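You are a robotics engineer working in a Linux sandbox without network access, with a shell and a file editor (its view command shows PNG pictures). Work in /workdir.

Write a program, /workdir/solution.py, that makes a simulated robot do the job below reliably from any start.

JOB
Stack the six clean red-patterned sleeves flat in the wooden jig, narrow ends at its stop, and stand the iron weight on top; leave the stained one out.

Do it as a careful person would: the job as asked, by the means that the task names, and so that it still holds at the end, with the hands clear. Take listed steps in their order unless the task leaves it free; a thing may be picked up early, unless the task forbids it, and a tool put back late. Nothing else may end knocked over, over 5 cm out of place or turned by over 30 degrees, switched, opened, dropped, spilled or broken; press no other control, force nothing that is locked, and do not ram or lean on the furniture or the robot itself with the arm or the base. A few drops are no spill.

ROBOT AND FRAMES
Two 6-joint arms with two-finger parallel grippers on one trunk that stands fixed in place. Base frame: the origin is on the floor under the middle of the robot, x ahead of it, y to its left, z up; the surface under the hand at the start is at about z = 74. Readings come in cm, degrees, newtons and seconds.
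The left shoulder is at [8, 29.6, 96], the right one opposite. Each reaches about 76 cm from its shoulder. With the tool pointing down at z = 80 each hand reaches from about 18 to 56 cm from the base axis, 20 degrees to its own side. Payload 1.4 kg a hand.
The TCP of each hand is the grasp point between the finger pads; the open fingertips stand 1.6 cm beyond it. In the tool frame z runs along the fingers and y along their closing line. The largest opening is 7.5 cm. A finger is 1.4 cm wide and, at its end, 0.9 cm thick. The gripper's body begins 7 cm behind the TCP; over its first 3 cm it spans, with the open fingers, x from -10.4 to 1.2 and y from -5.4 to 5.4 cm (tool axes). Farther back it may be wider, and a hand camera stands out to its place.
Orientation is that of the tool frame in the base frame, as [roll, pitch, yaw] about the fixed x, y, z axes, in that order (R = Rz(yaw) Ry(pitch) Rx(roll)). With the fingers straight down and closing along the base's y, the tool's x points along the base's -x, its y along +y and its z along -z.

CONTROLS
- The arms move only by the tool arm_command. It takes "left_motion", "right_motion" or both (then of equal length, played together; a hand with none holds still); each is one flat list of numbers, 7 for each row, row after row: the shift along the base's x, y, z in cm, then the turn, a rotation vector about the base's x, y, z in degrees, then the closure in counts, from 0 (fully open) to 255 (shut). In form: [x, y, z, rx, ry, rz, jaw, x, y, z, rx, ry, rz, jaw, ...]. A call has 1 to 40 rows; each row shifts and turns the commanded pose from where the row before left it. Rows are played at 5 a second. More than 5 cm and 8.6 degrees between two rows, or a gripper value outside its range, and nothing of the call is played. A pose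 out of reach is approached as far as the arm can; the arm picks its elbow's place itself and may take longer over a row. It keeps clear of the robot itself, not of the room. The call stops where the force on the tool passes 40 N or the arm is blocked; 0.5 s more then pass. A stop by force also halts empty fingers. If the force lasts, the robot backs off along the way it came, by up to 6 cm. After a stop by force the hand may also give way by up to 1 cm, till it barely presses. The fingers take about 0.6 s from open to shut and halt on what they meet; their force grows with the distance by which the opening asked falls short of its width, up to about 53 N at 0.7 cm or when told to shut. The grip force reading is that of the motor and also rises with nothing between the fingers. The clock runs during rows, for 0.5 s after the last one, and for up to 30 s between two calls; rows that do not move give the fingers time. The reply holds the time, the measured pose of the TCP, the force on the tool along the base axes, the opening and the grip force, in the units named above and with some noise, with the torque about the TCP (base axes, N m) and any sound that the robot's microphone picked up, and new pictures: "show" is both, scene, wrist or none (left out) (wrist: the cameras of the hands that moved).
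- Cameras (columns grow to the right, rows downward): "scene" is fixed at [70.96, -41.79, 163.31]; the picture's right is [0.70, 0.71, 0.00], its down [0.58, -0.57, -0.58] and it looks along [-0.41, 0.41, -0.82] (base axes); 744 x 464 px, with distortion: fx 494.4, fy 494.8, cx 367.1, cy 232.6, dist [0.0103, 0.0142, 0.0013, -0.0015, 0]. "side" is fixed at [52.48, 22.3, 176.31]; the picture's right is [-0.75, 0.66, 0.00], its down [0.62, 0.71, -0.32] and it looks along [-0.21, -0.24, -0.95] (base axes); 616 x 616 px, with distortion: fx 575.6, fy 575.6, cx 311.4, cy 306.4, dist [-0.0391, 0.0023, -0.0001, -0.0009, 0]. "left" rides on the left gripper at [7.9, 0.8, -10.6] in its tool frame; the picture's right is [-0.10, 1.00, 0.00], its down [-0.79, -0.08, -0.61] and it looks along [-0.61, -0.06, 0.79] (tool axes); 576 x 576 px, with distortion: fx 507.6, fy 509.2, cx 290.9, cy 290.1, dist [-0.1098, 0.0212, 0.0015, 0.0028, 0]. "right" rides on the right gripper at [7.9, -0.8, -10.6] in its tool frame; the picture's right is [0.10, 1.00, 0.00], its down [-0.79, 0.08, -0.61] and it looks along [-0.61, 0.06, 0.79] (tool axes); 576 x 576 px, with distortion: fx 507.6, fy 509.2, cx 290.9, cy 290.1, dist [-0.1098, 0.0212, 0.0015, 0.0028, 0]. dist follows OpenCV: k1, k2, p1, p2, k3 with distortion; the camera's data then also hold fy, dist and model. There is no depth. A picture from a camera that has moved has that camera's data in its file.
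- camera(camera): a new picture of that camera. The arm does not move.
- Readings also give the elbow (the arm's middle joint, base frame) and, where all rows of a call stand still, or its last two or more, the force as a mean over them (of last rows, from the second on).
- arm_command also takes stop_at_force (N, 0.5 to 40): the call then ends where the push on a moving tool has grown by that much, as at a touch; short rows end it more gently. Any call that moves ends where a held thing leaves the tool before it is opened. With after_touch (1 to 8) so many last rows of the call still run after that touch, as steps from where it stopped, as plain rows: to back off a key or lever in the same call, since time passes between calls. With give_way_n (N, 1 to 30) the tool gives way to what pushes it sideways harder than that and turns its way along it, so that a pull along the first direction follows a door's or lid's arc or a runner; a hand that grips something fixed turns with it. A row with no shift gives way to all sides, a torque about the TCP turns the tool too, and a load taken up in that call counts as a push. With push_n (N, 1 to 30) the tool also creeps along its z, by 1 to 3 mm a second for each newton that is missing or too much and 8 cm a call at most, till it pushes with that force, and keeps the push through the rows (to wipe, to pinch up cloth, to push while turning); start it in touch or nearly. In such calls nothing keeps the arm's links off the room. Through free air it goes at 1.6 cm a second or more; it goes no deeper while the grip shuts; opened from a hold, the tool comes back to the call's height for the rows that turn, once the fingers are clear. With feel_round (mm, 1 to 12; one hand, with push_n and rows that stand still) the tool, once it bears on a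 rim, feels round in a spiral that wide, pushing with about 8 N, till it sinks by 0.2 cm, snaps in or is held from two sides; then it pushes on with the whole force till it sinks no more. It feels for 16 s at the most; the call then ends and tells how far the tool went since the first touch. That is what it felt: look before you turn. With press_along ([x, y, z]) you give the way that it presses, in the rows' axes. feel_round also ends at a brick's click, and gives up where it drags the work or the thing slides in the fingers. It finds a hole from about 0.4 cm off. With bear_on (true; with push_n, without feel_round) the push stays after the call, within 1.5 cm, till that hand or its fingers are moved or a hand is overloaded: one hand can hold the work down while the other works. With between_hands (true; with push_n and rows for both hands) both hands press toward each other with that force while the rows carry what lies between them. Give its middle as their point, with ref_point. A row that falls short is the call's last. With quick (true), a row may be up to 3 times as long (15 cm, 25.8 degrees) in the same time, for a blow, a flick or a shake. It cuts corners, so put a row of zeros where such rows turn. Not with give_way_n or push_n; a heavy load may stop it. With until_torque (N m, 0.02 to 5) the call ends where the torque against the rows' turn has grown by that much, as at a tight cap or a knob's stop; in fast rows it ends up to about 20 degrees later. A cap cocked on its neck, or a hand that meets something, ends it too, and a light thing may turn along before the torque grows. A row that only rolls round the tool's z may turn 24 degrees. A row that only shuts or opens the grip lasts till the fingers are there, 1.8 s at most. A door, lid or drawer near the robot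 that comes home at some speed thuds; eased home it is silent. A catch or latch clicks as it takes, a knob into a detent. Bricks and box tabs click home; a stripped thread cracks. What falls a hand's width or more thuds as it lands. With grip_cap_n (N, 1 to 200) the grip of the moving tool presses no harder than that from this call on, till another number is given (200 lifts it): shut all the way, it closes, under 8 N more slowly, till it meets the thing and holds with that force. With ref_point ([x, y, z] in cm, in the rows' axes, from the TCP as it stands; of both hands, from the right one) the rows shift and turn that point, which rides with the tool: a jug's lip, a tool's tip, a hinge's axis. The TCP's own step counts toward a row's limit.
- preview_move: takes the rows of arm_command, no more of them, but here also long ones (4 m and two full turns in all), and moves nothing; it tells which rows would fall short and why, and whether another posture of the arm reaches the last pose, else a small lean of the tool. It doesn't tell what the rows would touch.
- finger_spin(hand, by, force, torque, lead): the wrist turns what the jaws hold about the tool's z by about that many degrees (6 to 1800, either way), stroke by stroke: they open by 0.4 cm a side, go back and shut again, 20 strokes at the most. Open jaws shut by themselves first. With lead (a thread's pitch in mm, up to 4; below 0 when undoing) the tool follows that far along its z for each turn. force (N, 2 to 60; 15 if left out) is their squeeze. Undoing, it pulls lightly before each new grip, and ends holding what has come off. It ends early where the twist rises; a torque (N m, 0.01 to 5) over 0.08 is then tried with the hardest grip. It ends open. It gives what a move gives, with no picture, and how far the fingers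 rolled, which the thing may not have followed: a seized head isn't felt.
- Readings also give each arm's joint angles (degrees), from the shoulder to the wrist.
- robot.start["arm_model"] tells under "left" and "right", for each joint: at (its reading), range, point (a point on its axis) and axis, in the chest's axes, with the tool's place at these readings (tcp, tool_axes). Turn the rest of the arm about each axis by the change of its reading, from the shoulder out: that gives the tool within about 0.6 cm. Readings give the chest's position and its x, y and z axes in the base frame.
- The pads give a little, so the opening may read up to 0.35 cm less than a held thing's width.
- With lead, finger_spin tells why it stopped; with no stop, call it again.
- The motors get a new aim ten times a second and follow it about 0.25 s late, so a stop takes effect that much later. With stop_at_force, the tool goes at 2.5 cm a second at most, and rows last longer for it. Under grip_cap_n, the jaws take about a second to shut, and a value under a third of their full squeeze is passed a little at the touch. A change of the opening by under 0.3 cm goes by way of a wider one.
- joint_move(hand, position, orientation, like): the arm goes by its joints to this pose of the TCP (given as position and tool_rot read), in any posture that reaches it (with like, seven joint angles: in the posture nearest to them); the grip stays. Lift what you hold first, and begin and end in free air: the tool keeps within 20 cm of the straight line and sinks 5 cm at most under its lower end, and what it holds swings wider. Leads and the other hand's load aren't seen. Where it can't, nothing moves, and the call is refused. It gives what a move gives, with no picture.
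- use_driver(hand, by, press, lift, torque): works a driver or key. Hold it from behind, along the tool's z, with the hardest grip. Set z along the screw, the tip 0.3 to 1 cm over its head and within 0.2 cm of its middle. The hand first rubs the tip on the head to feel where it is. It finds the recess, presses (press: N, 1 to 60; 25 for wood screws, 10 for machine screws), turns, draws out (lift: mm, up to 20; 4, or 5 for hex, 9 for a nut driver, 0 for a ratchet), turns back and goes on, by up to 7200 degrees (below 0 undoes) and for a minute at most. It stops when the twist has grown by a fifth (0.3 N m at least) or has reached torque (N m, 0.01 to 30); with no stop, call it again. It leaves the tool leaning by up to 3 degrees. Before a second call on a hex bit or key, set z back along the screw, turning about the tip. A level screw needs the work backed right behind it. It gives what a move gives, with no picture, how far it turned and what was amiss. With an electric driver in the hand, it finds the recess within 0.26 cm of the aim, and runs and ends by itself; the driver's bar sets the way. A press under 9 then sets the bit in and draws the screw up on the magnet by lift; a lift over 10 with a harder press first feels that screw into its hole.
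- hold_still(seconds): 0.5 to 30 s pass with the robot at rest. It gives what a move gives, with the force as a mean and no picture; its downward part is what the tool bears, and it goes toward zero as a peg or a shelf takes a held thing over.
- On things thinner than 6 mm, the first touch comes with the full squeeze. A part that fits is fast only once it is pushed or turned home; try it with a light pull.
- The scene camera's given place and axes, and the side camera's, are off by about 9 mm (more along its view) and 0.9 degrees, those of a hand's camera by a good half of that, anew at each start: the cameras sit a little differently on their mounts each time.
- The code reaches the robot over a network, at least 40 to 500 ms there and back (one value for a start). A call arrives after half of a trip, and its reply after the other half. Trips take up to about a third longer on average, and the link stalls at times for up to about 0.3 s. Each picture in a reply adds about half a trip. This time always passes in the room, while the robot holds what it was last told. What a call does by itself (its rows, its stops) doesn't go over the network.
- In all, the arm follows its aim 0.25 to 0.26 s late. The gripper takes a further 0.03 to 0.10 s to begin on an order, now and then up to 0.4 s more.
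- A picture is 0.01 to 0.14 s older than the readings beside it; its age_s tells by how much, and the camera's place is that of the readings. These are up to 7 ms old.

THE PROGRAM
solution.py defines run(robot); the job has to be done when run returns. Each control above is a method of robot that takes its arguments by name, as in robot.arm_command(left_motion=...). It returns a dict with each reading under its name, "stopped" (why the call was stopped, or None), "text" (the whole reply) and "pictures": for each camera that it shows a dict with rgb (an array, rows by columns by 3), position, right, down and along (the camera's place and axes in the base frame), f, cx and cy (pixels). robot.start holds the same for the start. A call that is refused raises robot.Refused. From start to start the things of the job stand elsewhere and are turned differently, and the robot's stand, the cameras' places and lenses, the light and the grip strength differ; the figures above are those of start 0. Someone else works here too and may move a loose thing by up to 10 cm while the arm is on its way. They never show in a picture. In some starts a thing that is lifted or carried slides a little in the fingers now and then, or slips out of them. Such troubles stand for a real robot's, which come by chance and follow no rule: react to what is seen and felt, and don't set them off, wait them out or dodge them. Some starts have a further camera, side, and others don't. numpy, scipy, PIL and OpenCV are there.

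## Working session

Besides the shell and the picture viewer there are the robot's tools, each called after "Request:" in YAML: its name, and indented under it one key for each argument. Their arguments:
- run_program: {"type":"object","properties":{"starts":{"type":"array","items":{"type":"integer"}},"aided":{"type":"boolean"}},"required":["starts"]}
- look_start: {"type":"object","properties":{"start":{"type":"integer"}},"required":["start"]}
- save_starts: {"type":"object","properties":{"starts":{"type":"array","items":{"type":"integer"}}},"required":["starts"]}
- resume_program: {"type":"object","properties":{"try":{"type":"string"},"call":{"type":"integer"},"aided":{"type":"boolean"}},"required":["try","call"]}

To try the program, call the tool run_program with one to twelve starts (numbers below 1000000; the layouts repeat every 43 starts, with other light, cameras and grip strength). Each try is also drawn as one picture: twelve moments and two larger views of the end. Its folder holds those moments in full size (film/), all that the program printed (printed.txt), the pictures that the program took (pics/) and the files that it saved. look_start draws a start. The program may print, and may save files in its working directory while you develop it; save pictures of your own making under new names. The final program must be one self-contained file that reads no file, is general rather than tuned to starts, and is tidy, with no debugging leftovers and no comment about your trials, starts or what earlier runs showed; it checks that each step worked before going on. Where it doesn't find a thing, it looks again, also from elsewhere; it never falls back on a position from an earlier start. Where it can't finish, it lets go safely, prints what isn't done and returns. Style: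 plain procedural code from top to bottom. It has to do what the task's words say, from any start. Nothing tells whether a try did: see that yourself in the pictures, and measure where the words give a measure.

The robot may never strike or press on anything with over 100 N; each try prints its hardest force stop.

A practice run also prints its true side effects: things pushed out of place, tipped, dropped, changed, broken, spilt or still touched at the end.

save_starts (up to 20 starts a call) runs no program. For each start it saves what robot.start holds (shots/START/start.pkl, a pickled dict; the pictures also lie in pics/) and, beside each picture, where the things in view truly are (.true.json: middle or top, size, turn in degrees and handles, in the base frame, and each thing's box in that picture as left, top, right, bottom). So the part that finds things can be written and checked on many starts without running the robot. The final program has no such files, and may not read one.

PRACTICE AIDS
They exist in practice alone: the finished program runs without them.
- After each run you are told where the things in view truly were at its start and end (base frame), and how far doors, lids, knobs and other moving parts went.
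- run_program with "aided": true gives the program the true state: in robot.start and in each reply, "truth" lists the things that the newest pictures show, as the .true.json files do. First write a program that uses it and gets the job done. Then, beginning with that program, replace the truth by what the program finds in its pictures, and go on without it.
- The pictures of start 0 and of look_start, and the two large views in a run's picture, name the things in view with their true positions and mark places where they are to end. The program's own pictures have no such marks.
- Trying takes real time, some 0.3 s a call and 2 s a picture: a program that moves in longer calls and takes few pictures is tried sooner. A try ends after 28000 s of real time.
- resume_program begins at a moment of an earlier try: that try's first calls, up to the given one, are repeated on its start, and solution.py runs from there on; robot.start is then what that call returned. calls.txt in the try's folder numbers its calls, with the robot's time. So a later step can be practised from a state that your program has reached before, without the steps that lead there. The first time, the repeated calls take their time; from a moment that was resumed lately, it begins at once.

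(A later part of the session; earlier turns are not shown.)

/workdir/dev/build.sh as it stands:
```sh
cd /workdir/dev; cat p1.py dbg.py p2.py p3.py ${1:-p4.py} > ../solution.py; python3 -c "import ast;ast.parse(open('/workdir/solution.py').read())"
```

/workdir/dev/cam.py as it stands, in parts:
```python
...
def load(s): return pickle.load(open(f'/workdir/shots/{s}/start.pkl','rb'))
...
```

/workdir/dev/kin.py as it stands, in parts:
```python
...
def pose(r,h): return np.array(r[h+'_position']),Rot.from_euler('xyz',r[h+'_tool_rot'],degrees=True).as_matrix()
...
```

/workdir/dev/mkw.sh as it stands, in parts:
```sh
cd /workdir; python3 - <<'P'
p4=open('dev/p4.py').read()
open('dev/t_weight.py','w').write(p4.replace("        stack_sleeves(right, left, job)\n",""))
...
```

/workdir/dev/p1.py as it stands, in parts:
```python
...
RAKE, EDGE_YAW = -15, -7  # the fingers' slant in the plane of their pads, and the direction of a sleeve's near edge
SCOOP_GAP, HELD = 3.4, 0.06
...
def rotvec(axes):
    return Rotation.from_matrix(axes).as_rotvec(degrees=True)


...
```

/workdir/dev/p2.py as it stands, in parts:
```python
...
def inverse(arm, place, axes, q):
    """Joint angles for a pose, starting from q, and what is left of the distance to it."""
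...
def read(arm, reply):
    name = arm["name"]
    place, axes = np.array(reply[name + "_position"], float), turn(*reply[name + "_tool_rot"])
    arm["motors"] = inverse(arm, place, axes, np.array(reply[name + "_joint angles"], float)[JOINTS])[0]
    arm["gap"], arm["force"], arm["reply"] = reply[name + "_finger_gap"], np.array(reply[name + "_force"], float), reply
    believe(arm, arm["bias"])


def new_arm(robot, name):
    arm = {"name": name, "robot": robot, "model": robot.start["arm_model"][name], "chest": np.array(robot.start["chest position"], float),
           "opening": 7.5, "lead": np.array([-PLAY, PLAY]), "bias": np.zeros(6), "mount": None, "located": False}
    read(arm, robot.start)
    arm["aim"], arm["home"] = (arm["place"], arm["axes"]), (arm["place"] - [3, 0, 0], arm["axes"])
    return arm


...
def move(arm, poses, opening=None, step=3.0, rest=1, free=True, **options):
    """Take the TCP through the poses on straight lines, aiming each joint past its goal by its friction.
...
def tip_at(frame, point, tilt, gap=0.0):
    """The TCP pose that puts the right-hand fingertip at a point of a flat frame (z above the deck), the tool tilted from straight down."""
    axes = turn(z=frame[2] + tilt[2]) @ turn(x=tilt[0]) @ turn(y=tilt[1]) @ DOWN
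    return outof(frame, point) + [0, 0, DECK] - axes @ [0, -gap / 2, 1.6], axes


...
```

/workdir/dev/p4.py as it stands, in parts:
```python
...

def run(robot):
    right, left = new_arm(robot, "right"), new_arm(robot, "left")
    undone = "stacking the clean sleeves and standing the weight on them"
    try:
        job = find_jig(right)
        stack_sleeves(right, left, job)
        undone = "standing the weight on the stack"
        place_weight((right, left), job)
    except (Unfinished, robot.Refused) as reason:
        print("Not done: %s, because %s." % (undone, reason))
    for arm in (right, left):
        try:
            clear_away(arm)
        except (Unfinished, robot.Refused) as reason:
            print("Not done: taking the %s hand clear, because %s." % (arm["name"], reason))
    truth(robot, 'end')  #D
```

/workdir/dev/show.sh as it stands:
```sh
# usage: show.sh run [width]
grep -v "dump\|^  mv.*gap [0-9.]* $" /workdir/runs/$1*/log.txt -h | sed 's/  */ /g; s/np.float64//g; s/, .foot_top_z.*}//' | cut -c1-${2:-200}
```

```bash
cd /workdir; sh dev/show.sh 051_start4 190 | grep -v -E "slid|touch|short|HELD before| cam " | tail -110
```

```text
SLEEVE 0
 sleeve 0 [-0.22 16.55 -1.05] [-0.01 -0.01 -0.01 0.05 -0.05 -0.01] 129 [0.98 1. ] blot 0.0
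 TRUE [-0.1 16.5 -0.6] z0.1 [ 0.5 23.5 -0.2] z0.1 s[ 0.2 30.5 0.6] z0.1 [-0.1 37.5 -0.4] z0.1 [ 0.5 44.5 0.2] z0.1 [ 0.2 51.5 -0.6] z0.1 [-0.1 58.5 0.6] z0.1
 shut 15.46 [15.44 -2.56 1.18] 0.18
 HELD low 0.18 tip [15.1 -3.6 2.5] NF [-0.1 2. 0.2] NN [-0.1 -2.9 2.8] WN [26. -6.1 1. ] WF [26. 5.8 0.2] C [13. 0.1 1.5]
 TRUE laid [-0.1 0.2 -0.2] z0.4
 faults [0. 0.15 0. 0. ] [11 15 16 16] [-0.6 -0.5 -0.5 -0.5 -0.4 -0.4 -0.4 -0.3 -0.3]
SLEEVE 1
 sleeve 1 [ 0.38 24.08 -1.36] [-0. 0.05 -0.01 -0.21 -0.03 -0.11] 134 [1. 0.99] blot 0.0
 shut 15.29 [15.15 -2.42 1.11] 0.17
 HELD low 0.17 tip [15.1 -3.3 2.4] NF [-0.1 1.9 0.2] NN [-0. -3.4 2.2] WN [26.8 -5.9 2.2] WF [26.4 5.8 0.3] C [13.4 -0.3 1.4]
 TRUE laid [-0.1 -0.5 0.4] z0.5 [-0.1 0.2 0. ] z0.4
 faults [0. 0.01 0.12 0. ] [12 15 16 16] [-0.4 -0.4 -0.4 -0.4 -0.4 -0.4 -0.3 -0.3 -0.3]
SLEEVE 2
 sleeve 2 [-0.13 30.3 1.57] [ 0.05 0.12 -0.1 -0.37 0.02 -0.18] 185 [1.02 1. ] blot 8.125
 drag [-0.83 -6.94 -1.57] [11.43 -1.5 0. ] (0, -8, (-26.043575239834258))
 TRUE dragged s[-0.5 23.4 0.2] z0.1 [-0.1 37.5 -0.6] z0.1 [ 0.5 44.5 0.2] z0.1 [ 0.2 51.5 -0.6] z0.1 [-0.1 58.5 0.6] z0.1
 sleeve 2 [-0.67 23.61 0.04] [ 0.09 0.33 0.03 -0.61 0.42 -0.24] 278 [0.92 1.01] blot 9.0
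 drag [-0.14 -7.61 -0.04] [11.73 -1.5 0. ] (0, -8, (-34.87188711280104))
 TRUE dragged s[-0.6 15.8 -1.1] z0.1 [-0.1 37.5 -0.6] z0.1 [ 0.5 44.5 0.2] z0.1 [ 0.2 51.5 -0.6] z0.1 [-0.1 58.5 0.6] z0.1
 sleeve 2 [-0.71 15.92 -1.26] [ 0.06 -0.01 0.03 0.05 0.29 -0.05] 284 [0.93 1.01] blot 11.625
SLEEVE 3
 sleeve 3 [-0.31 37.51 -0.74] [ 0.07 -0.11 -0.15 -0.82 0.09 -0.33] 186 [1.01 1.01] blot 0.0
 drag [-0.42 -7.02 0.74] [11.57 -1.5 0. ] (0, -8, (-11.767467818621622))
 TRUE dragged s[-0.6 15.8 -1.1] z0.1 [-0.2 29.9 5.3] z0.1 [ 0.5 44.5 0.2] z0.1 [ 0.2 51.5 -0.6] z0.1 [-0.1 58.5 0.6] z0.1
 sleeve 3 [-0.37 30.14 5.35] [ 0.14 0.37 0.17 -0.43 0.88 -0.15] 157 [0.98 1.01] blot 0.0
 sleeve 3 [-0.31 30.02 4.87] [-0. 0.05 -0.02 -0.61 -0.06 -0.41] 113 [0.97 0.99] blot 0.0
 shut 15.56 [15.92 -2.13 1.83] 0.17
 HELD low 0.17 tip [15.4 -3.3 2.5] NF [-0.1 1.3 0.2] NN [ 0.1 -3.4 3.2] WN [26.9 -5.3 1.9] WF [26.2 6.5 0.2] C [13.4 -0.1 1.4]
 TRUE laid [-0.1 -0.6 1.7] z0.4 [-0.1 -0.5 0.4] z0.4 [-0. 0.2 0. ] z0.3
 faults [0. 0. 0.11 0. ] [12 14 16 16] [-0.5 -0.6 -0.6 -0.6 -0.6 -0.6 -0.7 -0.6 -0.6]
SLEEVE 4
 sleeve 4 [ 0.32 44.99 1.3 ] [ 0.05 -0.08 -0.05 -0.39 0.1 -0.2 ] 236 [1.01 1.01] blot 0.0
 drag [-0.83 -7.07 -1.3 ] [10.99 -1.5 0. ] (0, -8, (-0.2991905010559376))
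 TRUE dragged s[-0.6 15.8 -1.1] z0.1 [ 0.7 37.7 -1.7] z0.1 [ 0.2 51.4 -0.4] z0.1 [-0.1 58.5 0.6] z0.1
 sleeve 4 [ 0.5 38.08 -1.71] [ 0.04 0.04 0.02 -0.32 0.23 -0.14] 226 [1. 1.01] blot 0.0
 drag [-0.52 -7.6 1.71] [10.9 -1.5 0. ] (0, -8, (-10.425043305266666))
 TRUE dragged s[-0.6 15.8 -1.1] z0.1 [ 0.5 30.4 -0.4] z0.1 [ 0.2 51.4 -0.4] z0.1 [-0.1 58.5 0.6] z0.1
 sleeve 4 [ 0.32 30.57 -0.43] [0.12 0.1 0.22 0.01 0.9 0.01] 210 [1. 1.01] blot 0.0
 sleeve 4 [ 0.35 30.55 -1.05] [ 0.01 -0.08 -0. 0.1 0.04 0.07] 215 [0.99 1.01] blot 0.0
 shut 14.97 [15.31 -2.49 1.34] 0.1
 HELD low 0.16 tip [14.7 -3.4 2.6] NF [-0.1 1.5 0.3] NN [-0. -3.4 3.1] WN [26.4 -5.8 2. ] WF [26.2 6. 0.3] C [13.3 -0.2 1.6]
 TRUE laid [-0.1 -0.6 1.3] z0.6 [-0.1 -0.6 1.9] z0.4 [-0.1 -0.5 0.4] z0.4 [-0.1 0.2 0.2] z0.3
 faults [0. 0. 0.1 0. ] [11 14 16 16] [-0.7 -0.7 -0.7 -0.7 -0.7 -0.7 -0.7 -0.7 -0.7]
SLEEVE 5
 sleeve 5 [-0.01 52.54 -0.46] [ 0.04 0.03 -0.1 -0.39 0.01 -0.15] 239 [1.01 1. ] blot 0.0
 drag [-0.65 -7.43 0.46] [11.37 -1.5 0. ] (0, -8, (1.4579466650952508))
 TRUE dragged s[-0.6 15.8 -1.1] z0.1 [-0.2 44.3 -0.2] z0.1 [-0. 58.2 -0.2] z0.1
 sleeve 5 [-0.4 44.95 -0.47] [ 0.06 0.02 -0.04 -0.46 0.17 -0.2 ] 252 [0.99 1.01] blot 0.0
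 drag [-0.35 -7.29 0.47] [11.61 -1.5 0. ] (0, -8, (1.4699259853967135))
 TRUE dragged s[-0.6 15.8 -1.1] z0.1 [ 0. 37.6 -1.3] z0.1 [-0. 58.2 -0.2] z0.1
 sleeve 5 [-0.14 37.97 -1.27] [ 0.06 0.23 0.09 -0.23 0.39 -0.1 ] 298 [0.99 1.02] blot 0.0
 drag [-0.53 -7.48 1.27] [11.51 -1.5 0. ] (0, -8, (-10.91725570796941))
 TRUE dragged s[-0.6 15.8 -1.1] z0.1 [-0. 30.6 0.4] z0.1 [-0. 58.2 -0.2] z0.1
 sleeve 5 [-0.24 30.72 0.62] [ 0.12 0.17 0.25 -0.05 0.98 -0.02] 211 [0.98 1. ] blot 0.0
 sleeve 5 [-0.19 30.68 -0.08] [ 0.01 -0.05 -0.02 0.06 -0.02 0.04] 352 [0.99 0.99] blot 0.0
 shut 15.43 [15.31 -2.58 1.14] 0.12
 HELD low 0.12 tip [15.2 -3.2 2.7] NF [-0. 2.5 0.3] NN [ 0.1 -2.9 1.7] WN [26.9 -5.6 2.7] WF [26.6 6.1 0.4] C [13.7 0.1 1.3]
 TRUE laid [-0.1 -0.6 1.5] z0.5 [-0.1 -0.6 1.9] z0.4 [-0.1 -0.5 0.4] z0.4 [-0.1 -0.2 0.6] z0.6 [-0.1 0.2 0.2] z0.3
 faults [0. 0. 0.09 0. ] [12 14 16 16] [-0.7 -0.7 -0.7 -0.7 -0.7 -0.7 -0.7 -0.7 -0.7]
SLEEVE 6
 sleeve 6 [-0.06 59.31 -0.28] [ 0. -0.06 0.03 0.04 0.02 -0.03] 265 [1. 0.99] blot 0.0
 drag [-0.66 -9.65 0.28] [11.42 -1.5 0. ] (0, -8, (1.2757464157601202))
 TRUE dragged [-0.6 47.8 5.7] z0.1
 sleeve 6 [-0.76 48.65 5.71] [ 0.06 0.35 0.04 -0.28 0.28 -0.15] 356 [1.01 1.01] blot 0.0
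 drag [-0.78 -8.34 -5.71] [11.69 -1.49 0. ] (0, -8, (-4.711185350916809))
 TRUE dragged s[-0.6 15.8 -1.1] z0.1 [ 0.1 38.9 5.2] z0.1
 sleeve 6 [-0.02 39.37 5.32] [ 0.05 0.31 0.06 -0.2 0.3 -0.09] 328 [1.01 1. ] blot 0.0
 drag [-0.96 -3.71 -5.32] [11.28 -1.49 0. ] (0, -8, (-10.165955019580192))
 TRUE dragged s[-0.6 15.8 -1.1] z0.1 [ 0.1 35.4 -0.4] z0.1
 sleeve 6 [-0.07 35.9 -0.52] [0.05 0.29 0.12 0.01 0.42 0.08] 294 [1. 1.01] blot 0.0
 drag [-0.67 -5.41 0.52] [11.44 -1.5 0. ] (0, -8, (-13.414310094635566))
 TRUE dragged s[-0.6 15.8 -1.1] z0.1 [ 0.3 29.2 2.6] z0.1
 sleeve 6 [ 0.14 29.28 2.67] [ 0.12 0.13 0.22 -0.02 0.92 -0.02] 210 [0.98 1.01] blot 0.0
 sleeve 6 [ 0.14 29.8 1.98] [ 0. 0.12 -0.05 -0.04 -0.12 -0.06] 485 [1.01 0.99] blot 0.0
 shut 15.11 [15.02 -2.29 1.44] 0.12
 HELD low 0.12 tip [15. -3.2 2.8] NF [0.1 1.9 0.6] NN [ 0.4 -3.5 2.2] WN [27.2 -5.3 1.8] WF [26.6 6.5 0.4] C [13.9 0. 1.3]
 TRUE laid [ 0.2 -0.6 2.4] z0.7 [-0.1 -0.6 1.5] z0.5 [-0.1 -0.6 1.9] z0.4 [-0.1 -0.5 0.4] z0.4 [-0.1 -0.3 1.7] z0.6 [-0.1 0.2 0.2] z0.3
 faults [0. 0. 0.13 0. ] [11 13 16 16] [-0.5 -0.5 -0.6 -0.5 -0.5 -0.6 -0.6 -0.6 -0.7]
 sleeve 2 [-0.7 15.92 -1.25] [ 0.03 0.11 0.03 -0.21 0.16 -0.09] 290 [0.93 1. ] blot 9.875
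 drag [-0.23 7.13 1.25] [11.72 1.5 0. ] (0, -8, (-30.1368450519295))
 TRUE dragged s[ 0.9 23.8 -3. ] z0.1
 sleeve 2 [ 0.78 23.86 -2.95] [ 0.06 0.19 0.08 -0.23 0.36 -0.11] 348 [0.97 1.01] blot 8.625
 drag [-0.98 6.6 2.95] [10.51 1.5 0. ] (0, -8, (-16.695020665325664))
 TRUE dragged s[ 2.1 31. -2.6] z0.1
 sleeve 2 [ 1.94 30.98 -2.31] [-0.01 -0.01 0.07 0.08 0.08 0.05] 362 [1.01 1.01] blot 10.3125
 scene weight [58.17 0.94 74. ] 0.7689637857802989 False [33.87 10.89 74. ]
 WEIGHT [58.3 2.4 76.3] jig [33.45 11.9 76.3 ] {'tilt': 0 
 plan right 40 3 [58.17 0.94 74. ] [30.68 32.59]
 knob [-1.4 1.4 0. ] 0.8 [ 0.41 2.66 -1.2 ] 0.98
 plan right 40 3 [58.58 3.6 74. ] [32.58 32.59]
 knob [ 0. -0.7 0. ] 0.72 [-0.42 -0.51 0.18] 0.97
 WEIGHT [58.3 2.4 76.3] jig [33.45 11.9 76.3 ] {'tilt': 0 ('tcp-knob', array([-0. , 0.74, -0.29]))
```

```bash
cd /workdir; grep -n -A42 "^SLEEVE 4" runs/051_start2/log.txt | sed 's/  */ /g' | cut -c1-170; echo; grep -n -A32 "^SLEEVE 3" runs/051_start2/log.txt | sed 's/  */ /g' | cut -c1-170; ls runs/051_start2 | head -80 | tr '\n' ' '
```

```text
170:SLEEVE 4
171- mv r t 174.0 err [ 0.11 -0.02 -0.34] [-0.63 -0.17 -0.1 ] F [-4.1 -5. 0.2] gap 7.49 
172- dump 16
173- cam [ 0. 0. -0.] [ 0.69 -0.19 0.07 -1.72 -0.45 -1.15] 122 1.0
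174- sleeve 4 [ 0.43 44.93 0.37] [-0. -0.01 -0.01 0.01 -0.02 0.01] 155 [1.01 0.99] blot 0.0
175- HELD before tip [ 9.9 36.3 8.7] NF [ 0.5 47.3 0. ] NN [ 0.6 41.7 0. ] WN [27.4 39.1 0. ] WF [27.2 51.1 0.1] C [14.2 44.8 0. ]
176- mv r t 176.7 err [-4.58 -4.11 5.48] [11.33 7.41 -1.03] F [-3.8 -5.1 0.9] gap 3.38 
177- mv r t 177.7 err [-4.58 -4.1 8.48] [11.3 7.32 -1.03] F [-4.6 -6. 0.6] gap 3.38 
178- touch [-4.94 -3.58 6.95] -1.4
179- mv r t 181.5 err [-5.89 -5.55 7.23] [ 5.46 11.36 -0.11] F [-8.1 -8.7 -5.2] gap 3.32 
180- slid [-6.43 -6.42 7.6 ]
181- mv r t 184.1 err [-4.3 -3.97 6.37] [8.28 6.55 1.31] F [ -6.7 -11.4 2.7] gap 3.37 
182- slid [-4.61 -3.96 6.56]
183- mv r t 185.1 err [-4.28 -4.76 6.46] [8.26 6.45 1.32] F [ -6.2 -12. 4. ] gap 3.37 
184- slid [-4.59 -3.95 6.55]
185- mv r t 186.3 err [-4.26 -5.85 6.48] [8.26 6.45 1.32] F [ -6.2 -11.2 2.5] gap 3.37 
186- slid [-4.59 -3.94 6.54]
187- mv r t 187.6 err [-4. -5.27 5.54] [-13.03 11.19 2.72] F [ -9.7 -13.2 -1.5] gap 3.31 
188- shut 10.32 [10.86 -7.43 14.65] 0.0
189- mv r t 192.4 err [ 0.23 -1.33 6.94] [ 8.08 -1.4 1.48] F [-2.7 -2.3 -3.2] gap 0.0 
190- mv r t 194.4 err [2.47 0.4 4.65] [ 7.75 -3.4 -2.66] F [ 4.1 -1.3 0. ] gap 7.46 
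191- dump 17
192- cam [ 0. 0. -0.] [-0.17 0.02 -0.28 -0.35 -0.97 0.07] 58 1.02
193- sleeve 4 [ 0.63 44.75 1.21] [-0.04 0.01 -0.07 0.05 -0.28 0. ] 59 [1.02 1. ] blot 0.0
194- HELD before tip [11.7 38.6 13.5] NF [ 0.5 47.3 0. ] NN [ 0.6 41.7 0. ] WN [27.4 39.1 0. ] WF [27.2 51.1 0.1] C [14.2 44.8 0. ]
195- mv r t 197.9 err [ -7.16 -12.81 0.31] [-3.67 -0.2 -1.58] F [ 3.3 3.9 -2.7] gap 3.43 
196- mv r t 202.5 err [-6.2 -5.37 9.24] [14.4 -4.37 1.57] F [2.4 2.9 0.2] gap 3.43 
197- touch [-6.1 -4.69 7.77] -1.4
198- mv r t 204.2 err [-3.92 -1.51 3.32] [13.74 -3.12 1.27] F [ -8.3 -14.9 -8.8] gap 3.41 
199- slid [-3.81 -2.1 3.62]
200- mv r t 207.7 err [-3.42 -3.9 3.33] [ 9.08 -4.87 0.05] F [ 3. 4.1 -1.8] gap 3.46 
201- slid [-3.3 -3.89 3.51]
202- mv r t 209.2 err [-3.83 -4.83 3.49] [ 6.84 -4.13 0.03] F [-2.5 -6.7 -7. ] gap 3.46 
203- slid [-3.75 -4.1 3.58]
204- mv r t 213.4 err [-6.01 -8.41 0.95] [ 7.56 -3.71 -1.04] F [ 3.5 4.8 -2.1] gap 3.46 
205- slid [-6.01 -6.52 1. ]
206- mv r t 216.3 err [-3.38 -3.91 0.63] [15.16 -1.02 -1.2 ] F [0.1 1.3 3.1] gap 3.46 
207- shut 8.51 [11.45 -5.5 11.66] 0.0
208- mv r t 220.9 err [-1.27 -0.5 2.87] [-6.46 7.95 3.33] F [-9.3 -9.9 -6. ] gap 0.0 
209- mv r t 222.0 err [ 3.37 -0.02 2.82] [-5.7 -0.2 1.53] F [ -8.7 -13.5 -7.9] gap 7.4 
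210- dump 18
211- cam [ 0. 0. -0.] [ 0.16 0.21 0.15 0.03 1.31 -0.23] 105 1.05
212- sleeve 4 [ 0.47 45.18 0.42] [ 0.01 0.05 0.01 -0.06 0.08 -0.05] 107 [1.05 1. ] blot 0.0

133:SLEEVE 3
134- mv r t 133.2 err [-0.31 -0.1 -0.17] [-0.13 0.07 0.08] F [-3.8 -4.2 1.3] gap 7.5 
135- dump 13
136- cam [ 0. 0. -0.] [ 0.63 -0.1 -0.01 -1.73 -0.19 -1.02] 128 1.0
137- sleeve 3 [-0.24 38.09 -1.34] [-0. -0.02 -0. 0. -0.02 0.02] 154 [1.03 0.99] blot 0.0
138- HELD before tip [ 9.4 29.3 8.8] NF [-0.1 40.4 0. ] NN [-0.1 34.8 0. ] WN [26.6 31.3 0. ] WF [26.6 43.3 0.1] C [13.6 37.4 0. ]
139- mv r t 136.6 err [ 0.08 -0.02 0.1 ] [-0.39 0.04 -0.4 ] F [-4.5 -5.8 2. ] gap 3.44 
140- mv r t 138.4 err [0.01 0.13 0.71] [ 0.47 -0.05 0.55] F [-0.3 -1.4 7.9] gap 3.44 
141- touch [ 0.02 0.15 -0.7 ] -1.4
142- mv r t 139.8 err [ 0.07 0.29 -0.36] [0.28 0. 0.32] F [ 3.6 4.6 -4.5] gap 3.44 
143- slid [ 0.08 -0.9 0.09]
144- mv r t 141.2 err [ 0.1 -0.14 -0.06] [-0.1 -0.03 -0.25] F [-4.2 -3.8 1.2] gap 3.44 
145- slid [ 0.1 -0.55 0.24]
146- mv r t 142.7 err [0.06 0.13 0.35] [ 0.19 -0.23 -0. ] F [-3.6 -5.4 2.4] gap 3.44 
147- slid [0.07 0.54 0.55]
148- mv r t 144.4 err [-0.04 0.03 -0. ] [ 0.12 -0.24 0.08] F [-4.7 -6.4 2.5] gap 3.44 
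149- slid [-0.02 1.54 0.17]
150- mv r t 146.8 err [-0.4 -0.3 -0.54] [-1.47 0.84 0.2 ] F [-0.5 1.9 2.6] gap 3.44 
151- shut 15.44 [15.3 -2.16 1.52] 0.07
152- mv r t 150.6 err [0.13 0.21 0.49] [ 0.87 -0.99 0.14] F [ 3.4 4.4 -2.8] gap 0.07 
153- mv r t 152.2 err [ 0.16 0.09 -0.07] [ 0.01 -0.01 -0.94] F [ 4. 3.1 -2.1] gap 0.07 
154- mv r t 153.8 err [ 0.14 0.11 -0.08] [-0.49 0.1 -1.37] F [ 4.2 2.3 -2.3] gap 0.07 
155- mv r t 155.4 err [ 0.52 0.1 -0.15] [-0.61 -0.19 -1.27] F [-3.9 2. 2.1] gap 0.07 
156- mv r t 157.1 err [ 0.75 -0.01 -0.38] [-1.04 -0.46 -1.19] F [-3. 3.6 0.9] gap 0.07 
157- mv r t 159.9 err [-0.19 0.1 0.03] [ 0.48 -0.23 -0.04] F [ 2. -5.1 -3.4] gap 0.07 
158- mv r t 161.5 err [-0.24 0.1 0.02] [ 0.26 0.21 -0.09] F [ 1.6 -4.1 -3.9] gap 0.07 
159- HELD low 0.07 tip [15. -3.3 2.5] NF [-0. 2.8 0.2] NN [-0. -2.6 1.6] WN [26.8 -5.7 2.3] WF [26.8 6.1 0.3] C [13.7 0.2 1.2]
160- mv r t 166.4 err [ 0.11 0.01 -0.06] [-0.12 -0.22 0.05] F [-0.1 0.7 -3.6] gap 1.99 
161- dump 14
162- cam [ 0. 0. -0.] [-0.13 0.02 -0.03 0.05 -0.03 -0.15] 81 0.89
163- cam [ 0. 0. -0.] [-0.16 0.03 -0.03 0.03 -0.07 -0.2 ] 81 0.89
164- cam [ 2.5 -0.5 4. ] [ 1.03 -0.1 -0.01 2.63 7.56 3.45] 75 0.52
165- TRUE laid [-0.1 -0.5 0.4] z0.5 [-0.1 -0.5 1.9] z0.3 [-0.1 0.1 -0.4] z0.5
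calls.txt d01.pkl d02.pkl d03.pkl d04.pkl d05.pkl d06.pkl d07.pkl d08.pkl d09.pkl d10.pkl d11.pkl d12.pkl d13.pkl d14.pkl d15.pkl d16.pkl d17.pkl d18.pkl d19.pkl d20.pkl d21.pkl d22.pkl d23.pkl d24.pkl d25.pkl d26.pkl d27.pkl film film.png log.txt pics printed.txt solution.py v01_sleeve0.jpg v02_check.jpg v03_sleeve1.jpg v04_check.jpg v05_check.jpg v06_sleeve2.jpg v07_sleeve2.jpg v08_sleeve2.jpg v09_sleeve3.jpg v10_nolook.jpg v11_check.jpg v12_sleeve4.jpg v13_sleeve4.jpg v14_sleeve4.jpg v15_nolook.jpg v16_sleeve4.jpg v17_nolook.jpg v18_sleeve4.jpg v19_nolook.jpg v20_sleeve4.jpg v21_nolook.jpg v22_sleeve4.jpg v23_nolook.jpg v24_sleeve4.jpg v25_sleeve4.jpg v26_nolook.jpg v27_sleeve4.jpg v28_nolook.jpg v29_sleeve4.jpg v30_nolook.jpg v31_sleeve4.jpg 
```

View /workdir/runs/051_start2/film.png

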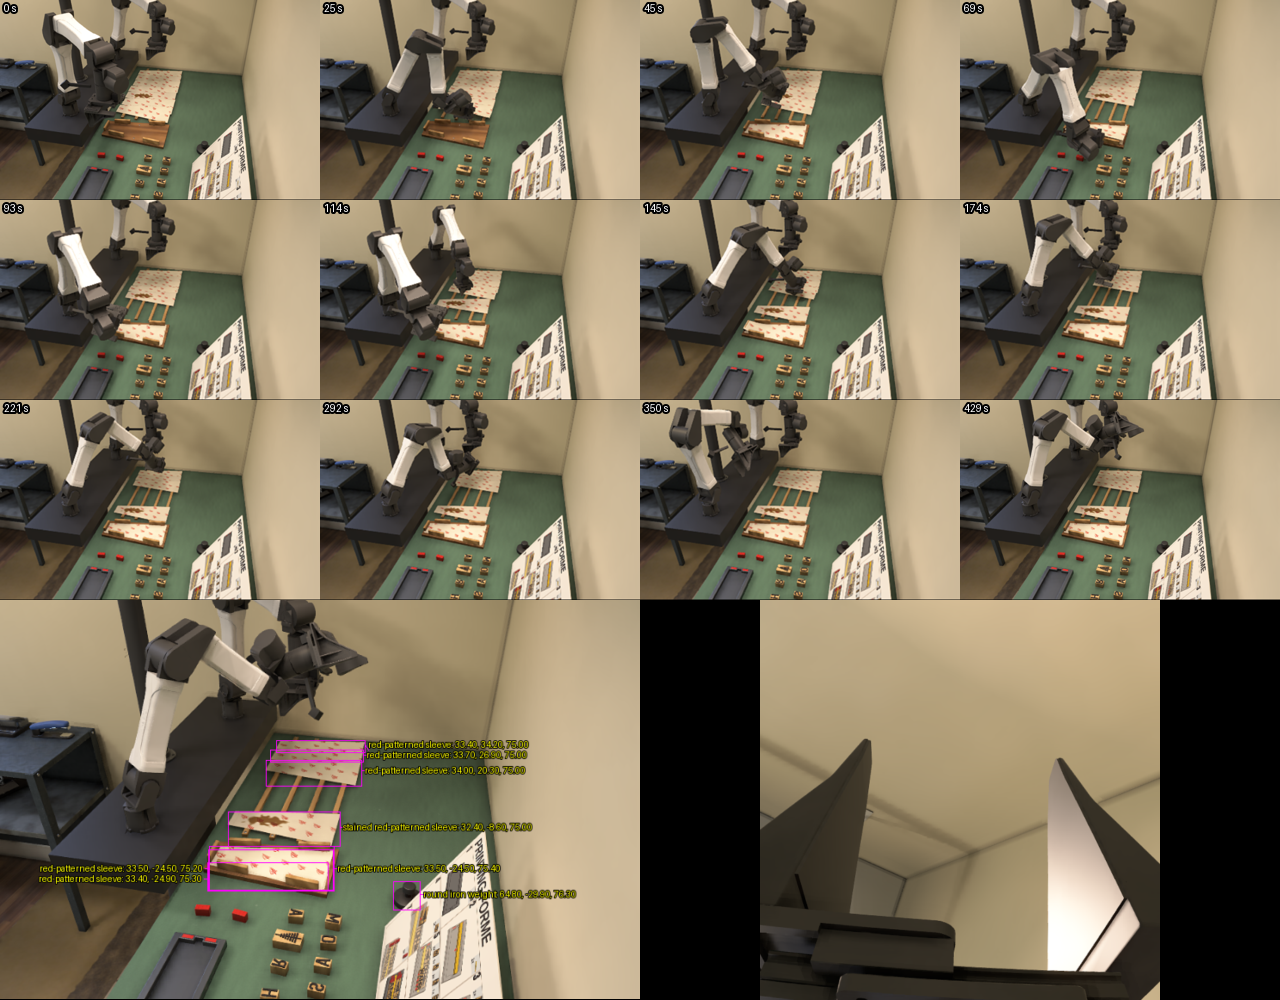

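```bash
cd /workdir; grep -n -B3 -A3 " 176.7 s" runs/051_start2/calls.txt; grep "mv l" runs/051_start2/log.txt | tail -2; python3 - <<'E'
p4=open('dev/p4.py').read()
i=p4.index('def run(robot):')
open('dev/t_x.py','w').write(p4[:i]+'''def run(robot):
    import pickle
    right, left = new_arm(robot, "right"), new_arm(robot, "left")
    a, job = pickle.load(open('/workdir/runs/051_start2/d16.pkl', 'rb'))
    print(a['motors'], a['bias'], a['lead'])
    def pv(pose, tag):
        q = inverse(right, *pose, a['motors'])
        rows = []
        last = right['aim']
        for place, axes in ((pose[0] + [0, 0, 8], pose[1]), pose):
            rows += [*(place - last[0]), *rotvec(axes @ last[1].T), 140]; last = place, axes
        r = robot.preview_move(right_motion=rows)
        print(tag, pose[0], q, r['text'] if isinstance(r, dict) else r, list(r) if tag == 'first' else '')
    def scan():
        for x, y in ((34.5, 9), (34.5, 12), (34.5, 15), (34.5, 18), (39.5, 15), (39.5, 18), (39.5, 22), (44.5, 15)):
            pv(tip_at(np.array([x, y, 0]), (0, 1.5, -1), (30, RAKE, -7), SCOOP_GAP), 'first' if y == 9 else '')
    move(left, [left['home']])
    print('left', left['place'])
    scan()
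    move(left, [(np.array([30, 40, 102.]), left['axes'])])
    print('left', left['place'])
    scan()
''')
E
sh dev/build.sh t_x.py
```

```text
96-96 169.6 s arm_command
97-97 174.0 s arm_command
98-98 175.0 s camera
99:99 176.7 s arm_command
100-100 177.7 s arm_command
101-101 181.5 s arm_command
102-102 184.1 s arm_command
  mv l t 125.3 err [ 0.06  0.   -0.1 ] [-0.19 -0.3   0.11] F [ 4.  -7.3  0.2] gap 7.5 
  mv l t 128.8 err [0.13 0.03 0.08] [-0.11 -0.34 -0.3 ] F [ 5.2 -3.3  3.1] gap 7.5 
```

Request:
run_program:
  starts: [2]
  aided: true

```text
start 2: the program ran to its end; ended at 9 s after 18 calls; force stops 0; side effects: none; picture: runs/052_start2/film.png
truly, at the start (base frame, cm): red-patterned sleeve middle [33.4, 34.2, 75.0]; red-patterned sleeve middle [33.7, 26.9, 75.0]; red-patterned sleeve middle [34.0, 20.1, 75.0]; red-patterned sleeve middle [33.4, 12.9, 75.0]; red-patterned sleeve middle [34.0, -1.1, 75.0]; red-patterned sleeve middle [33.4, -8.2, 75.0]; round iron weight middle [64.8, -29.9, 76.3], turned -159.0 degrees; stained red-patterned sleeve middle [33.7, 6.1, 75.0]; red locking key middle [23.5, -42.0, 75.0], turned -83.0 degrees; red locking key middle [31.5, -42.0, 75.0], turned -98.0 degrees; steel printing frame middle [26.0, -59.5, 74.9], turned -90.0 degrees; spit picture block middle [42.8, -46.5, 75.2], turned -2.0 degrees; letter r block middle [42.8, -53.0, 75.2], turned -96.0 degrees; letter a block middle [42.8, -40.0, 75.2], turned -87.0 degrees; letter o block middle [50.5, -45.6, 75.2], turned -85.0 degrees; letter a block middle [50.5, -51.1, 75.2], turned 88.0 degrees
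truly, at the end (base frame, cm): red-patterned sleeve middle [33.4, 34.2, 75.0]; red-patterned sleeve middle [33.7, 26.9, 75.0]; red-patterned sleeve middle [34.0, 20.1, 75.0]; red-patterned sleeve middle [33.4, 12.9, 75.0]; red-patterned sleeve middle [34.0, -1.1, 75.0]; red-patterned sleeve middle [33.4, -8.2, 75.0]; round iron weight middle [64.8, -29.9, 76.3], turned -159.0 degrees; red locking key middle [23.5, -42.0, 75.0], turned -83.0 degrees; red locking key middle [31.5, -42.0, 75.0], turned -98.0 degrees; steel printing frame middle [26.0, -59.5, 74.9], turned -90.0 degrees; spit picture block middle [42.8, -46.5, 75.2], turned -2.0 degrees; letter r block middle [42.8, -53.0, 75.2], turned -96.0 degrees; letter a block middle [42.8, -40.0, 75.2], turned -87.0 degrees; letter o block middle [50.5, -45.6, 75.2], turned -85.0 degrees; letter a block middle [50.5, -51.1, 75.2], turned 88.0 degrees; letter m block middle [50.5, -40.0, 75.2], turned -94.0 degrees
out the base axes) 
 [39.17 17.24 76.19] (array([50.36, 58.05, 75.88, 12.93, 87.55, 62.12]), np.float64(0.00010430693926721801)) right hand would fall short: row 1, 2 (row 1: the arm would meet the other arm; short by 5.1 cm and 3.0 degrees; no clear posture reaches the last pose from here; it does with the tool turned by [2.0, 13.0, 7.0] degrees about the base axes) 
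 [39.17 20.24 76.19] (array([52.44, 63.43, 64.96, 18.41, 88.69, 63.87]), np.float64(0.004968936402793389)) right hand would fall short: row 1, 2 (row 1: the arm would meet the other arm; short by 8.3 cm and 5.0 degrees; no clear posture reaches the last pose from here; it does with the tool turned by [11.0, 7.0, 8.0] degrees about the base axes) 
 [39.17 24.24 76.19] (array([54.94, 73.54, 44.43, 28.81, 90.06, 65.96]), np.float64(0.00016449714428645734)) right hand would fall short: row 1, 2 (row 1: the arm would meet the other arm; short by 13.5 cm and 7.0 degrees; no clear posture reaches the last pose from here; it does with the tool turned by [28.0, -7.0, 7.0] degrees about the base axes) 
 [44.17 17.24 76.19] (array([46.24, 66.13, 59.44, 21.51, 85.3 , 58.66]), np.float64(8.167275992931877e-05)) right hand would fall short: row 1, 2 (row 1: the arm would meet the other arm; short by 3.6 cm and 2.0 degrees; another posture of the arm reaches the last pose) 
left [ 29.69  38.74 101.93]
first [34.17 11.24 76.19] (array([ 50.38,  44.12, 104.05,  -1.32,  87.57,  62.15]), np.float64(3.585433601749344e-05)) every row is in reach ['stopped', 'text', 'every row is in reach', 'truth', 'pictures']
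 [34.17 14.24 76.19] (array([52.83, 47.89, 96.45,  2.45, 88.91, 64.19]), np.float64(0.00013250342160198159)) every row is in reach 
 [34.17 17.24 76.19] (array([55.03, 52.1 , 87.94,  6.74, 90.11, 66.03]), np.float64(0.0014008190348810956)) every row is in reach 
 [34.17 20.24 76.19] (array([57.01, 56.9 , 78.21, 11.69, 91.2 , 67.69]), np.float64(3.5675364923548614e-05)) every row is in reach 
 [39.17 17.24 76.19] (array([50.36, 58.05, 75.88, 12.93, 87.55, 62.12]), np.float64(0.00010430693926721801)) every row is in reach 
 [39.17 20.24 76.19] (array([52.44, 63.43, 64.96, 18.41, 88.69, 63.87]), np.float64(0.004968936402793389)) every row is in reach 
 [39.17 24.24 76.19] (array([54.94, 73.54, 44.43, 28.81, 90.06, 65.96]), np.float64(0.00016449714428645734)) every row is in reach 
 [44.17 17.24 76.19] (array([46.24, 66.13, 59.44, 21.51, 85.3 , 58.66]), np.float64(8.167275992931877e-05)) every row is in reach
```

```bash
cd /workdir; cut -c1-260 runs/052_start2/printed.txt | head -16; python3 - <<'E'
import pickle,numpy as np
for s in range(30):
    d=pickle.load(open(f'/workdir/shots/{s}/start.pkl','rb'))
    print(s,d['left_position'],d['right_position'],d['chest position'])
E
```

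```text
[ 49.25  24.95 120.42  -5.83  72.03  72.88] [ 2.16  1.66 -0.65 -1.38  1.63 -1.38] [[-0.46 -0.87 -0.71 -1.22 -1.19 -1.07]
 [ 0.01  0.74  0.4   1.37  0.58  0.13]]
left [27.22 14.59 96.69]
first [34.17 11.24 76.19] (array([ 50.38,  44.12, 104.05,  -1.32,  87.57,  62.15]), np.float64(3.585433601749344e-05)) right hand would fall short: row 1, 2 (row 1: the arm would meet the other arm; short by 3.5 cm and 2.0 degrees; another posture of the arm r
 [34.17 14.24 76.19] (array([52.83, 47.89, 96.45,  2.45, 88.91, 64.19]), np.float64(0.00013250342160198159)) right hand would fall short: row 1, 2 (row 1: the arm would meet the other arm; short by 7.1 cm and 4.0 degrees; another posture of the arm reaches the
 [34.17 17.24 76.19] (array([55.03, 52.1 , 87.94,  6.74, 90.11, 66.03]), np.float64(0.0014008190348810956)) right hand would fall short: row 1, 2 (row 1: the arm would meet the other arm; short by 10.6 cm and 6.0 degrees; no clear posture reaches the last pose
 [34.17 20.24 76.19] (array([57.01, 56.9 , 78.21, 11.69, 91.2 , 67.69]), np.float64(3.5675364923548614e-05)) right hand would fall short: row 1, 2 (row 1: the arm would meet the other arm; short by 13.7 cm and 7.0 degrees; no clear posture reaches the last pos
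 [39.17 17.24 76.19] (array([50.36, 58.05, 75.88, 12.93, 87.55, 62.12]), np.float64(0.00010430693926721801)) right hand would fall short: row 1, 2 (row 1: the arm would meet the other arm; short by 5.1 cm and 3.0 degrees; no clear posture reaches the last pose
 [39.17 20.24 76.19] (array([52.44, 63.43, 64.96, 18.41, 88.69, 63.87]), np.float64(0.004968936402793389)) right hand would fall short: row 1, 2 (row 1: the arm would meet the other arm; short by 8.3 cm and 5.0 degrees; no clear posture reaches the last pose f
 [39.17 24.24 76.19] (array([54.94, 73.54, 44.43, 28.81, 90.06, 65.96]), np.float64(0.00016449714428645734)) right hand would fall short: row 1, 2 (row 1: the arm would meet the other arm; short by 13.5 cm and 7.0 degrees; no clear posture reaches the last pos
 [44.17 17.24 76.19] (array([46.24, 66.13, 59.44, 21.51, 85.3 , 58.66]), np.float64(8.167275992931877e-05)) right hand would fall short: row 1, 2 (row 1: the arm would meet the other arm; short by 3.6 cm and 2.0 degrees; another posture of the arm reaches the 
left [ 29.69  38.74 101.93]
first [34.17 11.24 76.19] (array([ 50.38,  44.12, 104.05,  -1.32,  87.57,  62.15]), np.float64(3.585433601749344e-05)) every row is in reach ['stopped', 'text', 'every row is in reach', 'truth', 'pictures']
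 [34.17 14.24 76.19] (array([52.83, 47.89, 96.45,  2.45, 88.91, 64.19]), np.float64(0.00013250342160198159)) every row is in reach 
 [34.17 17.24 76.19] (array([55.03, 52.1 , 87.94,  6.74, 90.11, 66.03]), np.float64(0.0014008190348810956)) every row is in reach 
 [34.17 20.24 76.19] (array([57.01, 56.9 , 78.21, 11.69, 91.2 , 67.69]), np.float64(3.5675364923548614e-05)) every row is in reach 
0 [31.52, 23.75, 99.5] [28.98, -42.16, 96.47] [0.01, 0.01, 96.0]
1 [29.77, 15.39, 96.56] [28.17, -43.36, 96.4] [-0.01, 0.0, 96.0]
2 [30.29, 14.36, 96.59] [26.15, -46.46, 98.39] [-0.0, 0.02, 95.99]
3 [32.28, 30.88, 96.52] [30.63, -37.7, 96.52] [-0.01, 0.0, 96.01]
4 [31.78, 29.16, 96.6] [30.85, -37.16, 96.23] [0.01, -0.0, 96.0]
5 [34.85, 18.5, 96.64] [27.01, -45.36, 96.4] [-0.01, -0.0, 95.99]
6 [32.27, 22.76, 99.5] [28.13, -43.37, 96.37] [0.01, -0.01, 96.0]
7 [32.32, 22.92, 96.54] [28.39, -43.21, 96.38] [-0.01, -0.01, 96.0]
8 [35.26, 26.68, 96.56] [28.62, -43.02, 96.36] [-0.01, -0.02, 96.0]
9 [35.08, 23.42, 96.63] [28.87, -41.79, 98.41] [-0.0, 0.0, 96.01]
10 [30.37, 13.94, 96.59] [26.56, -45.37, 96.47] [-0.0, 0.01, 96.0]
11 [35.51, 22.94, 96.64] [28.67, -42.68, 96.31] [0.0, -0.01, 96.01]
12 [34.58, 19.42, 96.59] [27.38, -44.86, 98.97] [-0.01, 0.01, 96.01]
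13 [25.91, 29.96, 96.49] [30.85, -37.52, 96.44] [-0.02, -0.0, 95.99]
14 [29.05, 26.56, 98.87] [29.7, -40.09, 96.43] [0.0, 0.0, 96.01]
15 [29.73, 26.21, 103.16] [30.93, -37.19, 96.14] [-0.01, 0.01, 95.99]
16 [31.7, 23.96, 96.54] [28.65, -42.78, 96.46] [-0.01, 0.0, 96.0]
17 [29.95, 15.03, 102.81] [27.27, -45.19, 101.61] [-0.0, 0.01, 96.0]
18 [29.41, 16.05, 101.1] [26.75, -45.25, 96.43] [-0.0, -0.01, 95.99]
19 [25.15, 10.21, 101.63] [27.29, -44.89, 96.31] [-0.0, -0.01, 96.01]
20 [31.44, 23.89, 101.13] [28.79, -42.8, 101.57] [-0.01, -0.01, 95.98]
21 [29.61, 15.4, 96.59] [26.89, -45.52, 96.46] [0.01, 0.0, 96.0]
22 [27.03, 28.78, 102.72] [30.89, -37.03, 98.83] [0.0, -0.0, 96.02]
23 [34.94, 18.67, 96.62] [26.71, -45.6, 99.06] [0.02, 0.0, 95.99]
24 [30.31, 13.97, 98.92] [27.0, -45.51, 96.44] [-0.01, 0.02, 96.0]
25 [29.04, 16.59, 103.0] [28.7, -41.81, 96.17] [-0.01, 0.0, 96.0]
26 [29.57, 15.51, 102.04] [28.37, -43.52, 101.4] [0.01, -0.01, 96.0]
27 [30.03, 14.43, 96.59] [27.98, -44.04, 102.0] [-0.0, -0.0, 96.0]
28 [26.03, 7.75, 100.75] [26.24, -46.66, 96.41] [0.01, -0.01, 95.99]
29 [30.12, 14.82, 102.1] [26.46, -46.49, 99.3] [0.0, 0.03, 96.01]
```

```bash
cd /workdir; grep -n -B12 -A2 "TRUE nudged" runs/051_start2/log.txt | sed 's/  */ /g' | cut -c1-150; python3 - <<'E'
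import pickle,cv2,numpy as np
ims=[]
for k in (6,7,8,14,15):
    a,j=pickle.load(open('/workdir/runs/051_start2/d%02d.pkl'%k,'rb'))
    ims.append(a['reply']['pictures']['right']['rgb'][...,::-1])
cv2.imwrite('/workdir/dev/a.png',np.vstack([np.hstack(ims[:3]),np.hstack(ims[3:]+[0*ims[0]])]))
E
```

```text
74- drag [-0.95 -0. 0. ] (14, 0, 0) (0, -8, np.float64(-1.0))
75- mv r t 79.1 err [-0.26 0.43 0.03] [1.73 0.32 1.12] F [-3.8 -0.8 -0.2] gap 0.03 
76- mv r t 80.5 err [ 0.27 -0.03 -0.07] [-0.05 -0.06 0.19] F [-0.1 0.7 2.8] gap 0.03 
77- mv r t 82.1 err [-0.14 0.02 0.56] [-0.05 -0.07 0.09] F [ 0.4 -0.4 8. ] gap 0.03 
78- touch [-0.14 0.02 -0.27] -0.832165379807987
79- mv r t 83.3 err [0.85 0.04 0.59] [ 0.3 -1.89 -0.26] F [ 3.8 -1.3 3.4] gap 0.03 
80- short [-0.85 -0.04 -0. ] [ 3.8 -1.3 3.4]
81- mv r t 84.7 err [1.4 0.09 0.57] [ 0.29 -2.49 -0.26] F [ 4. -2. 7.2] gap 0.03 
82- short [-0.8 -0.06 -0. ] [ 4. -2. 7.2]
83- mv r t 86.2 err [1.19 0.18 0.61] [ 0.59 -2.3 -0.11] F [ 5.8 -0.8 3.3] gap 0.03 
84- short [-0.03 -0.11 -0. ] [ 5.8 -0.8 3.3]
85- mv r t 87.7 err [ 0.19 -0.02 -0.19] [ 0.05 -0.49 -0.2 ] F [-0.9 -0.9 -3.5] gap 0.03 
86: TRUE nudged [-0.1 -0.5 0. ] z2.2 [-0.1 -0.5 1.9] z0.3
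87- mv r t 90.8 err [-0.09 -0.09 0.1 ] [ 0.16 -0.05 0.08] F [-2.7 4. -0.4] gap 7.5 
88- dump 9
```

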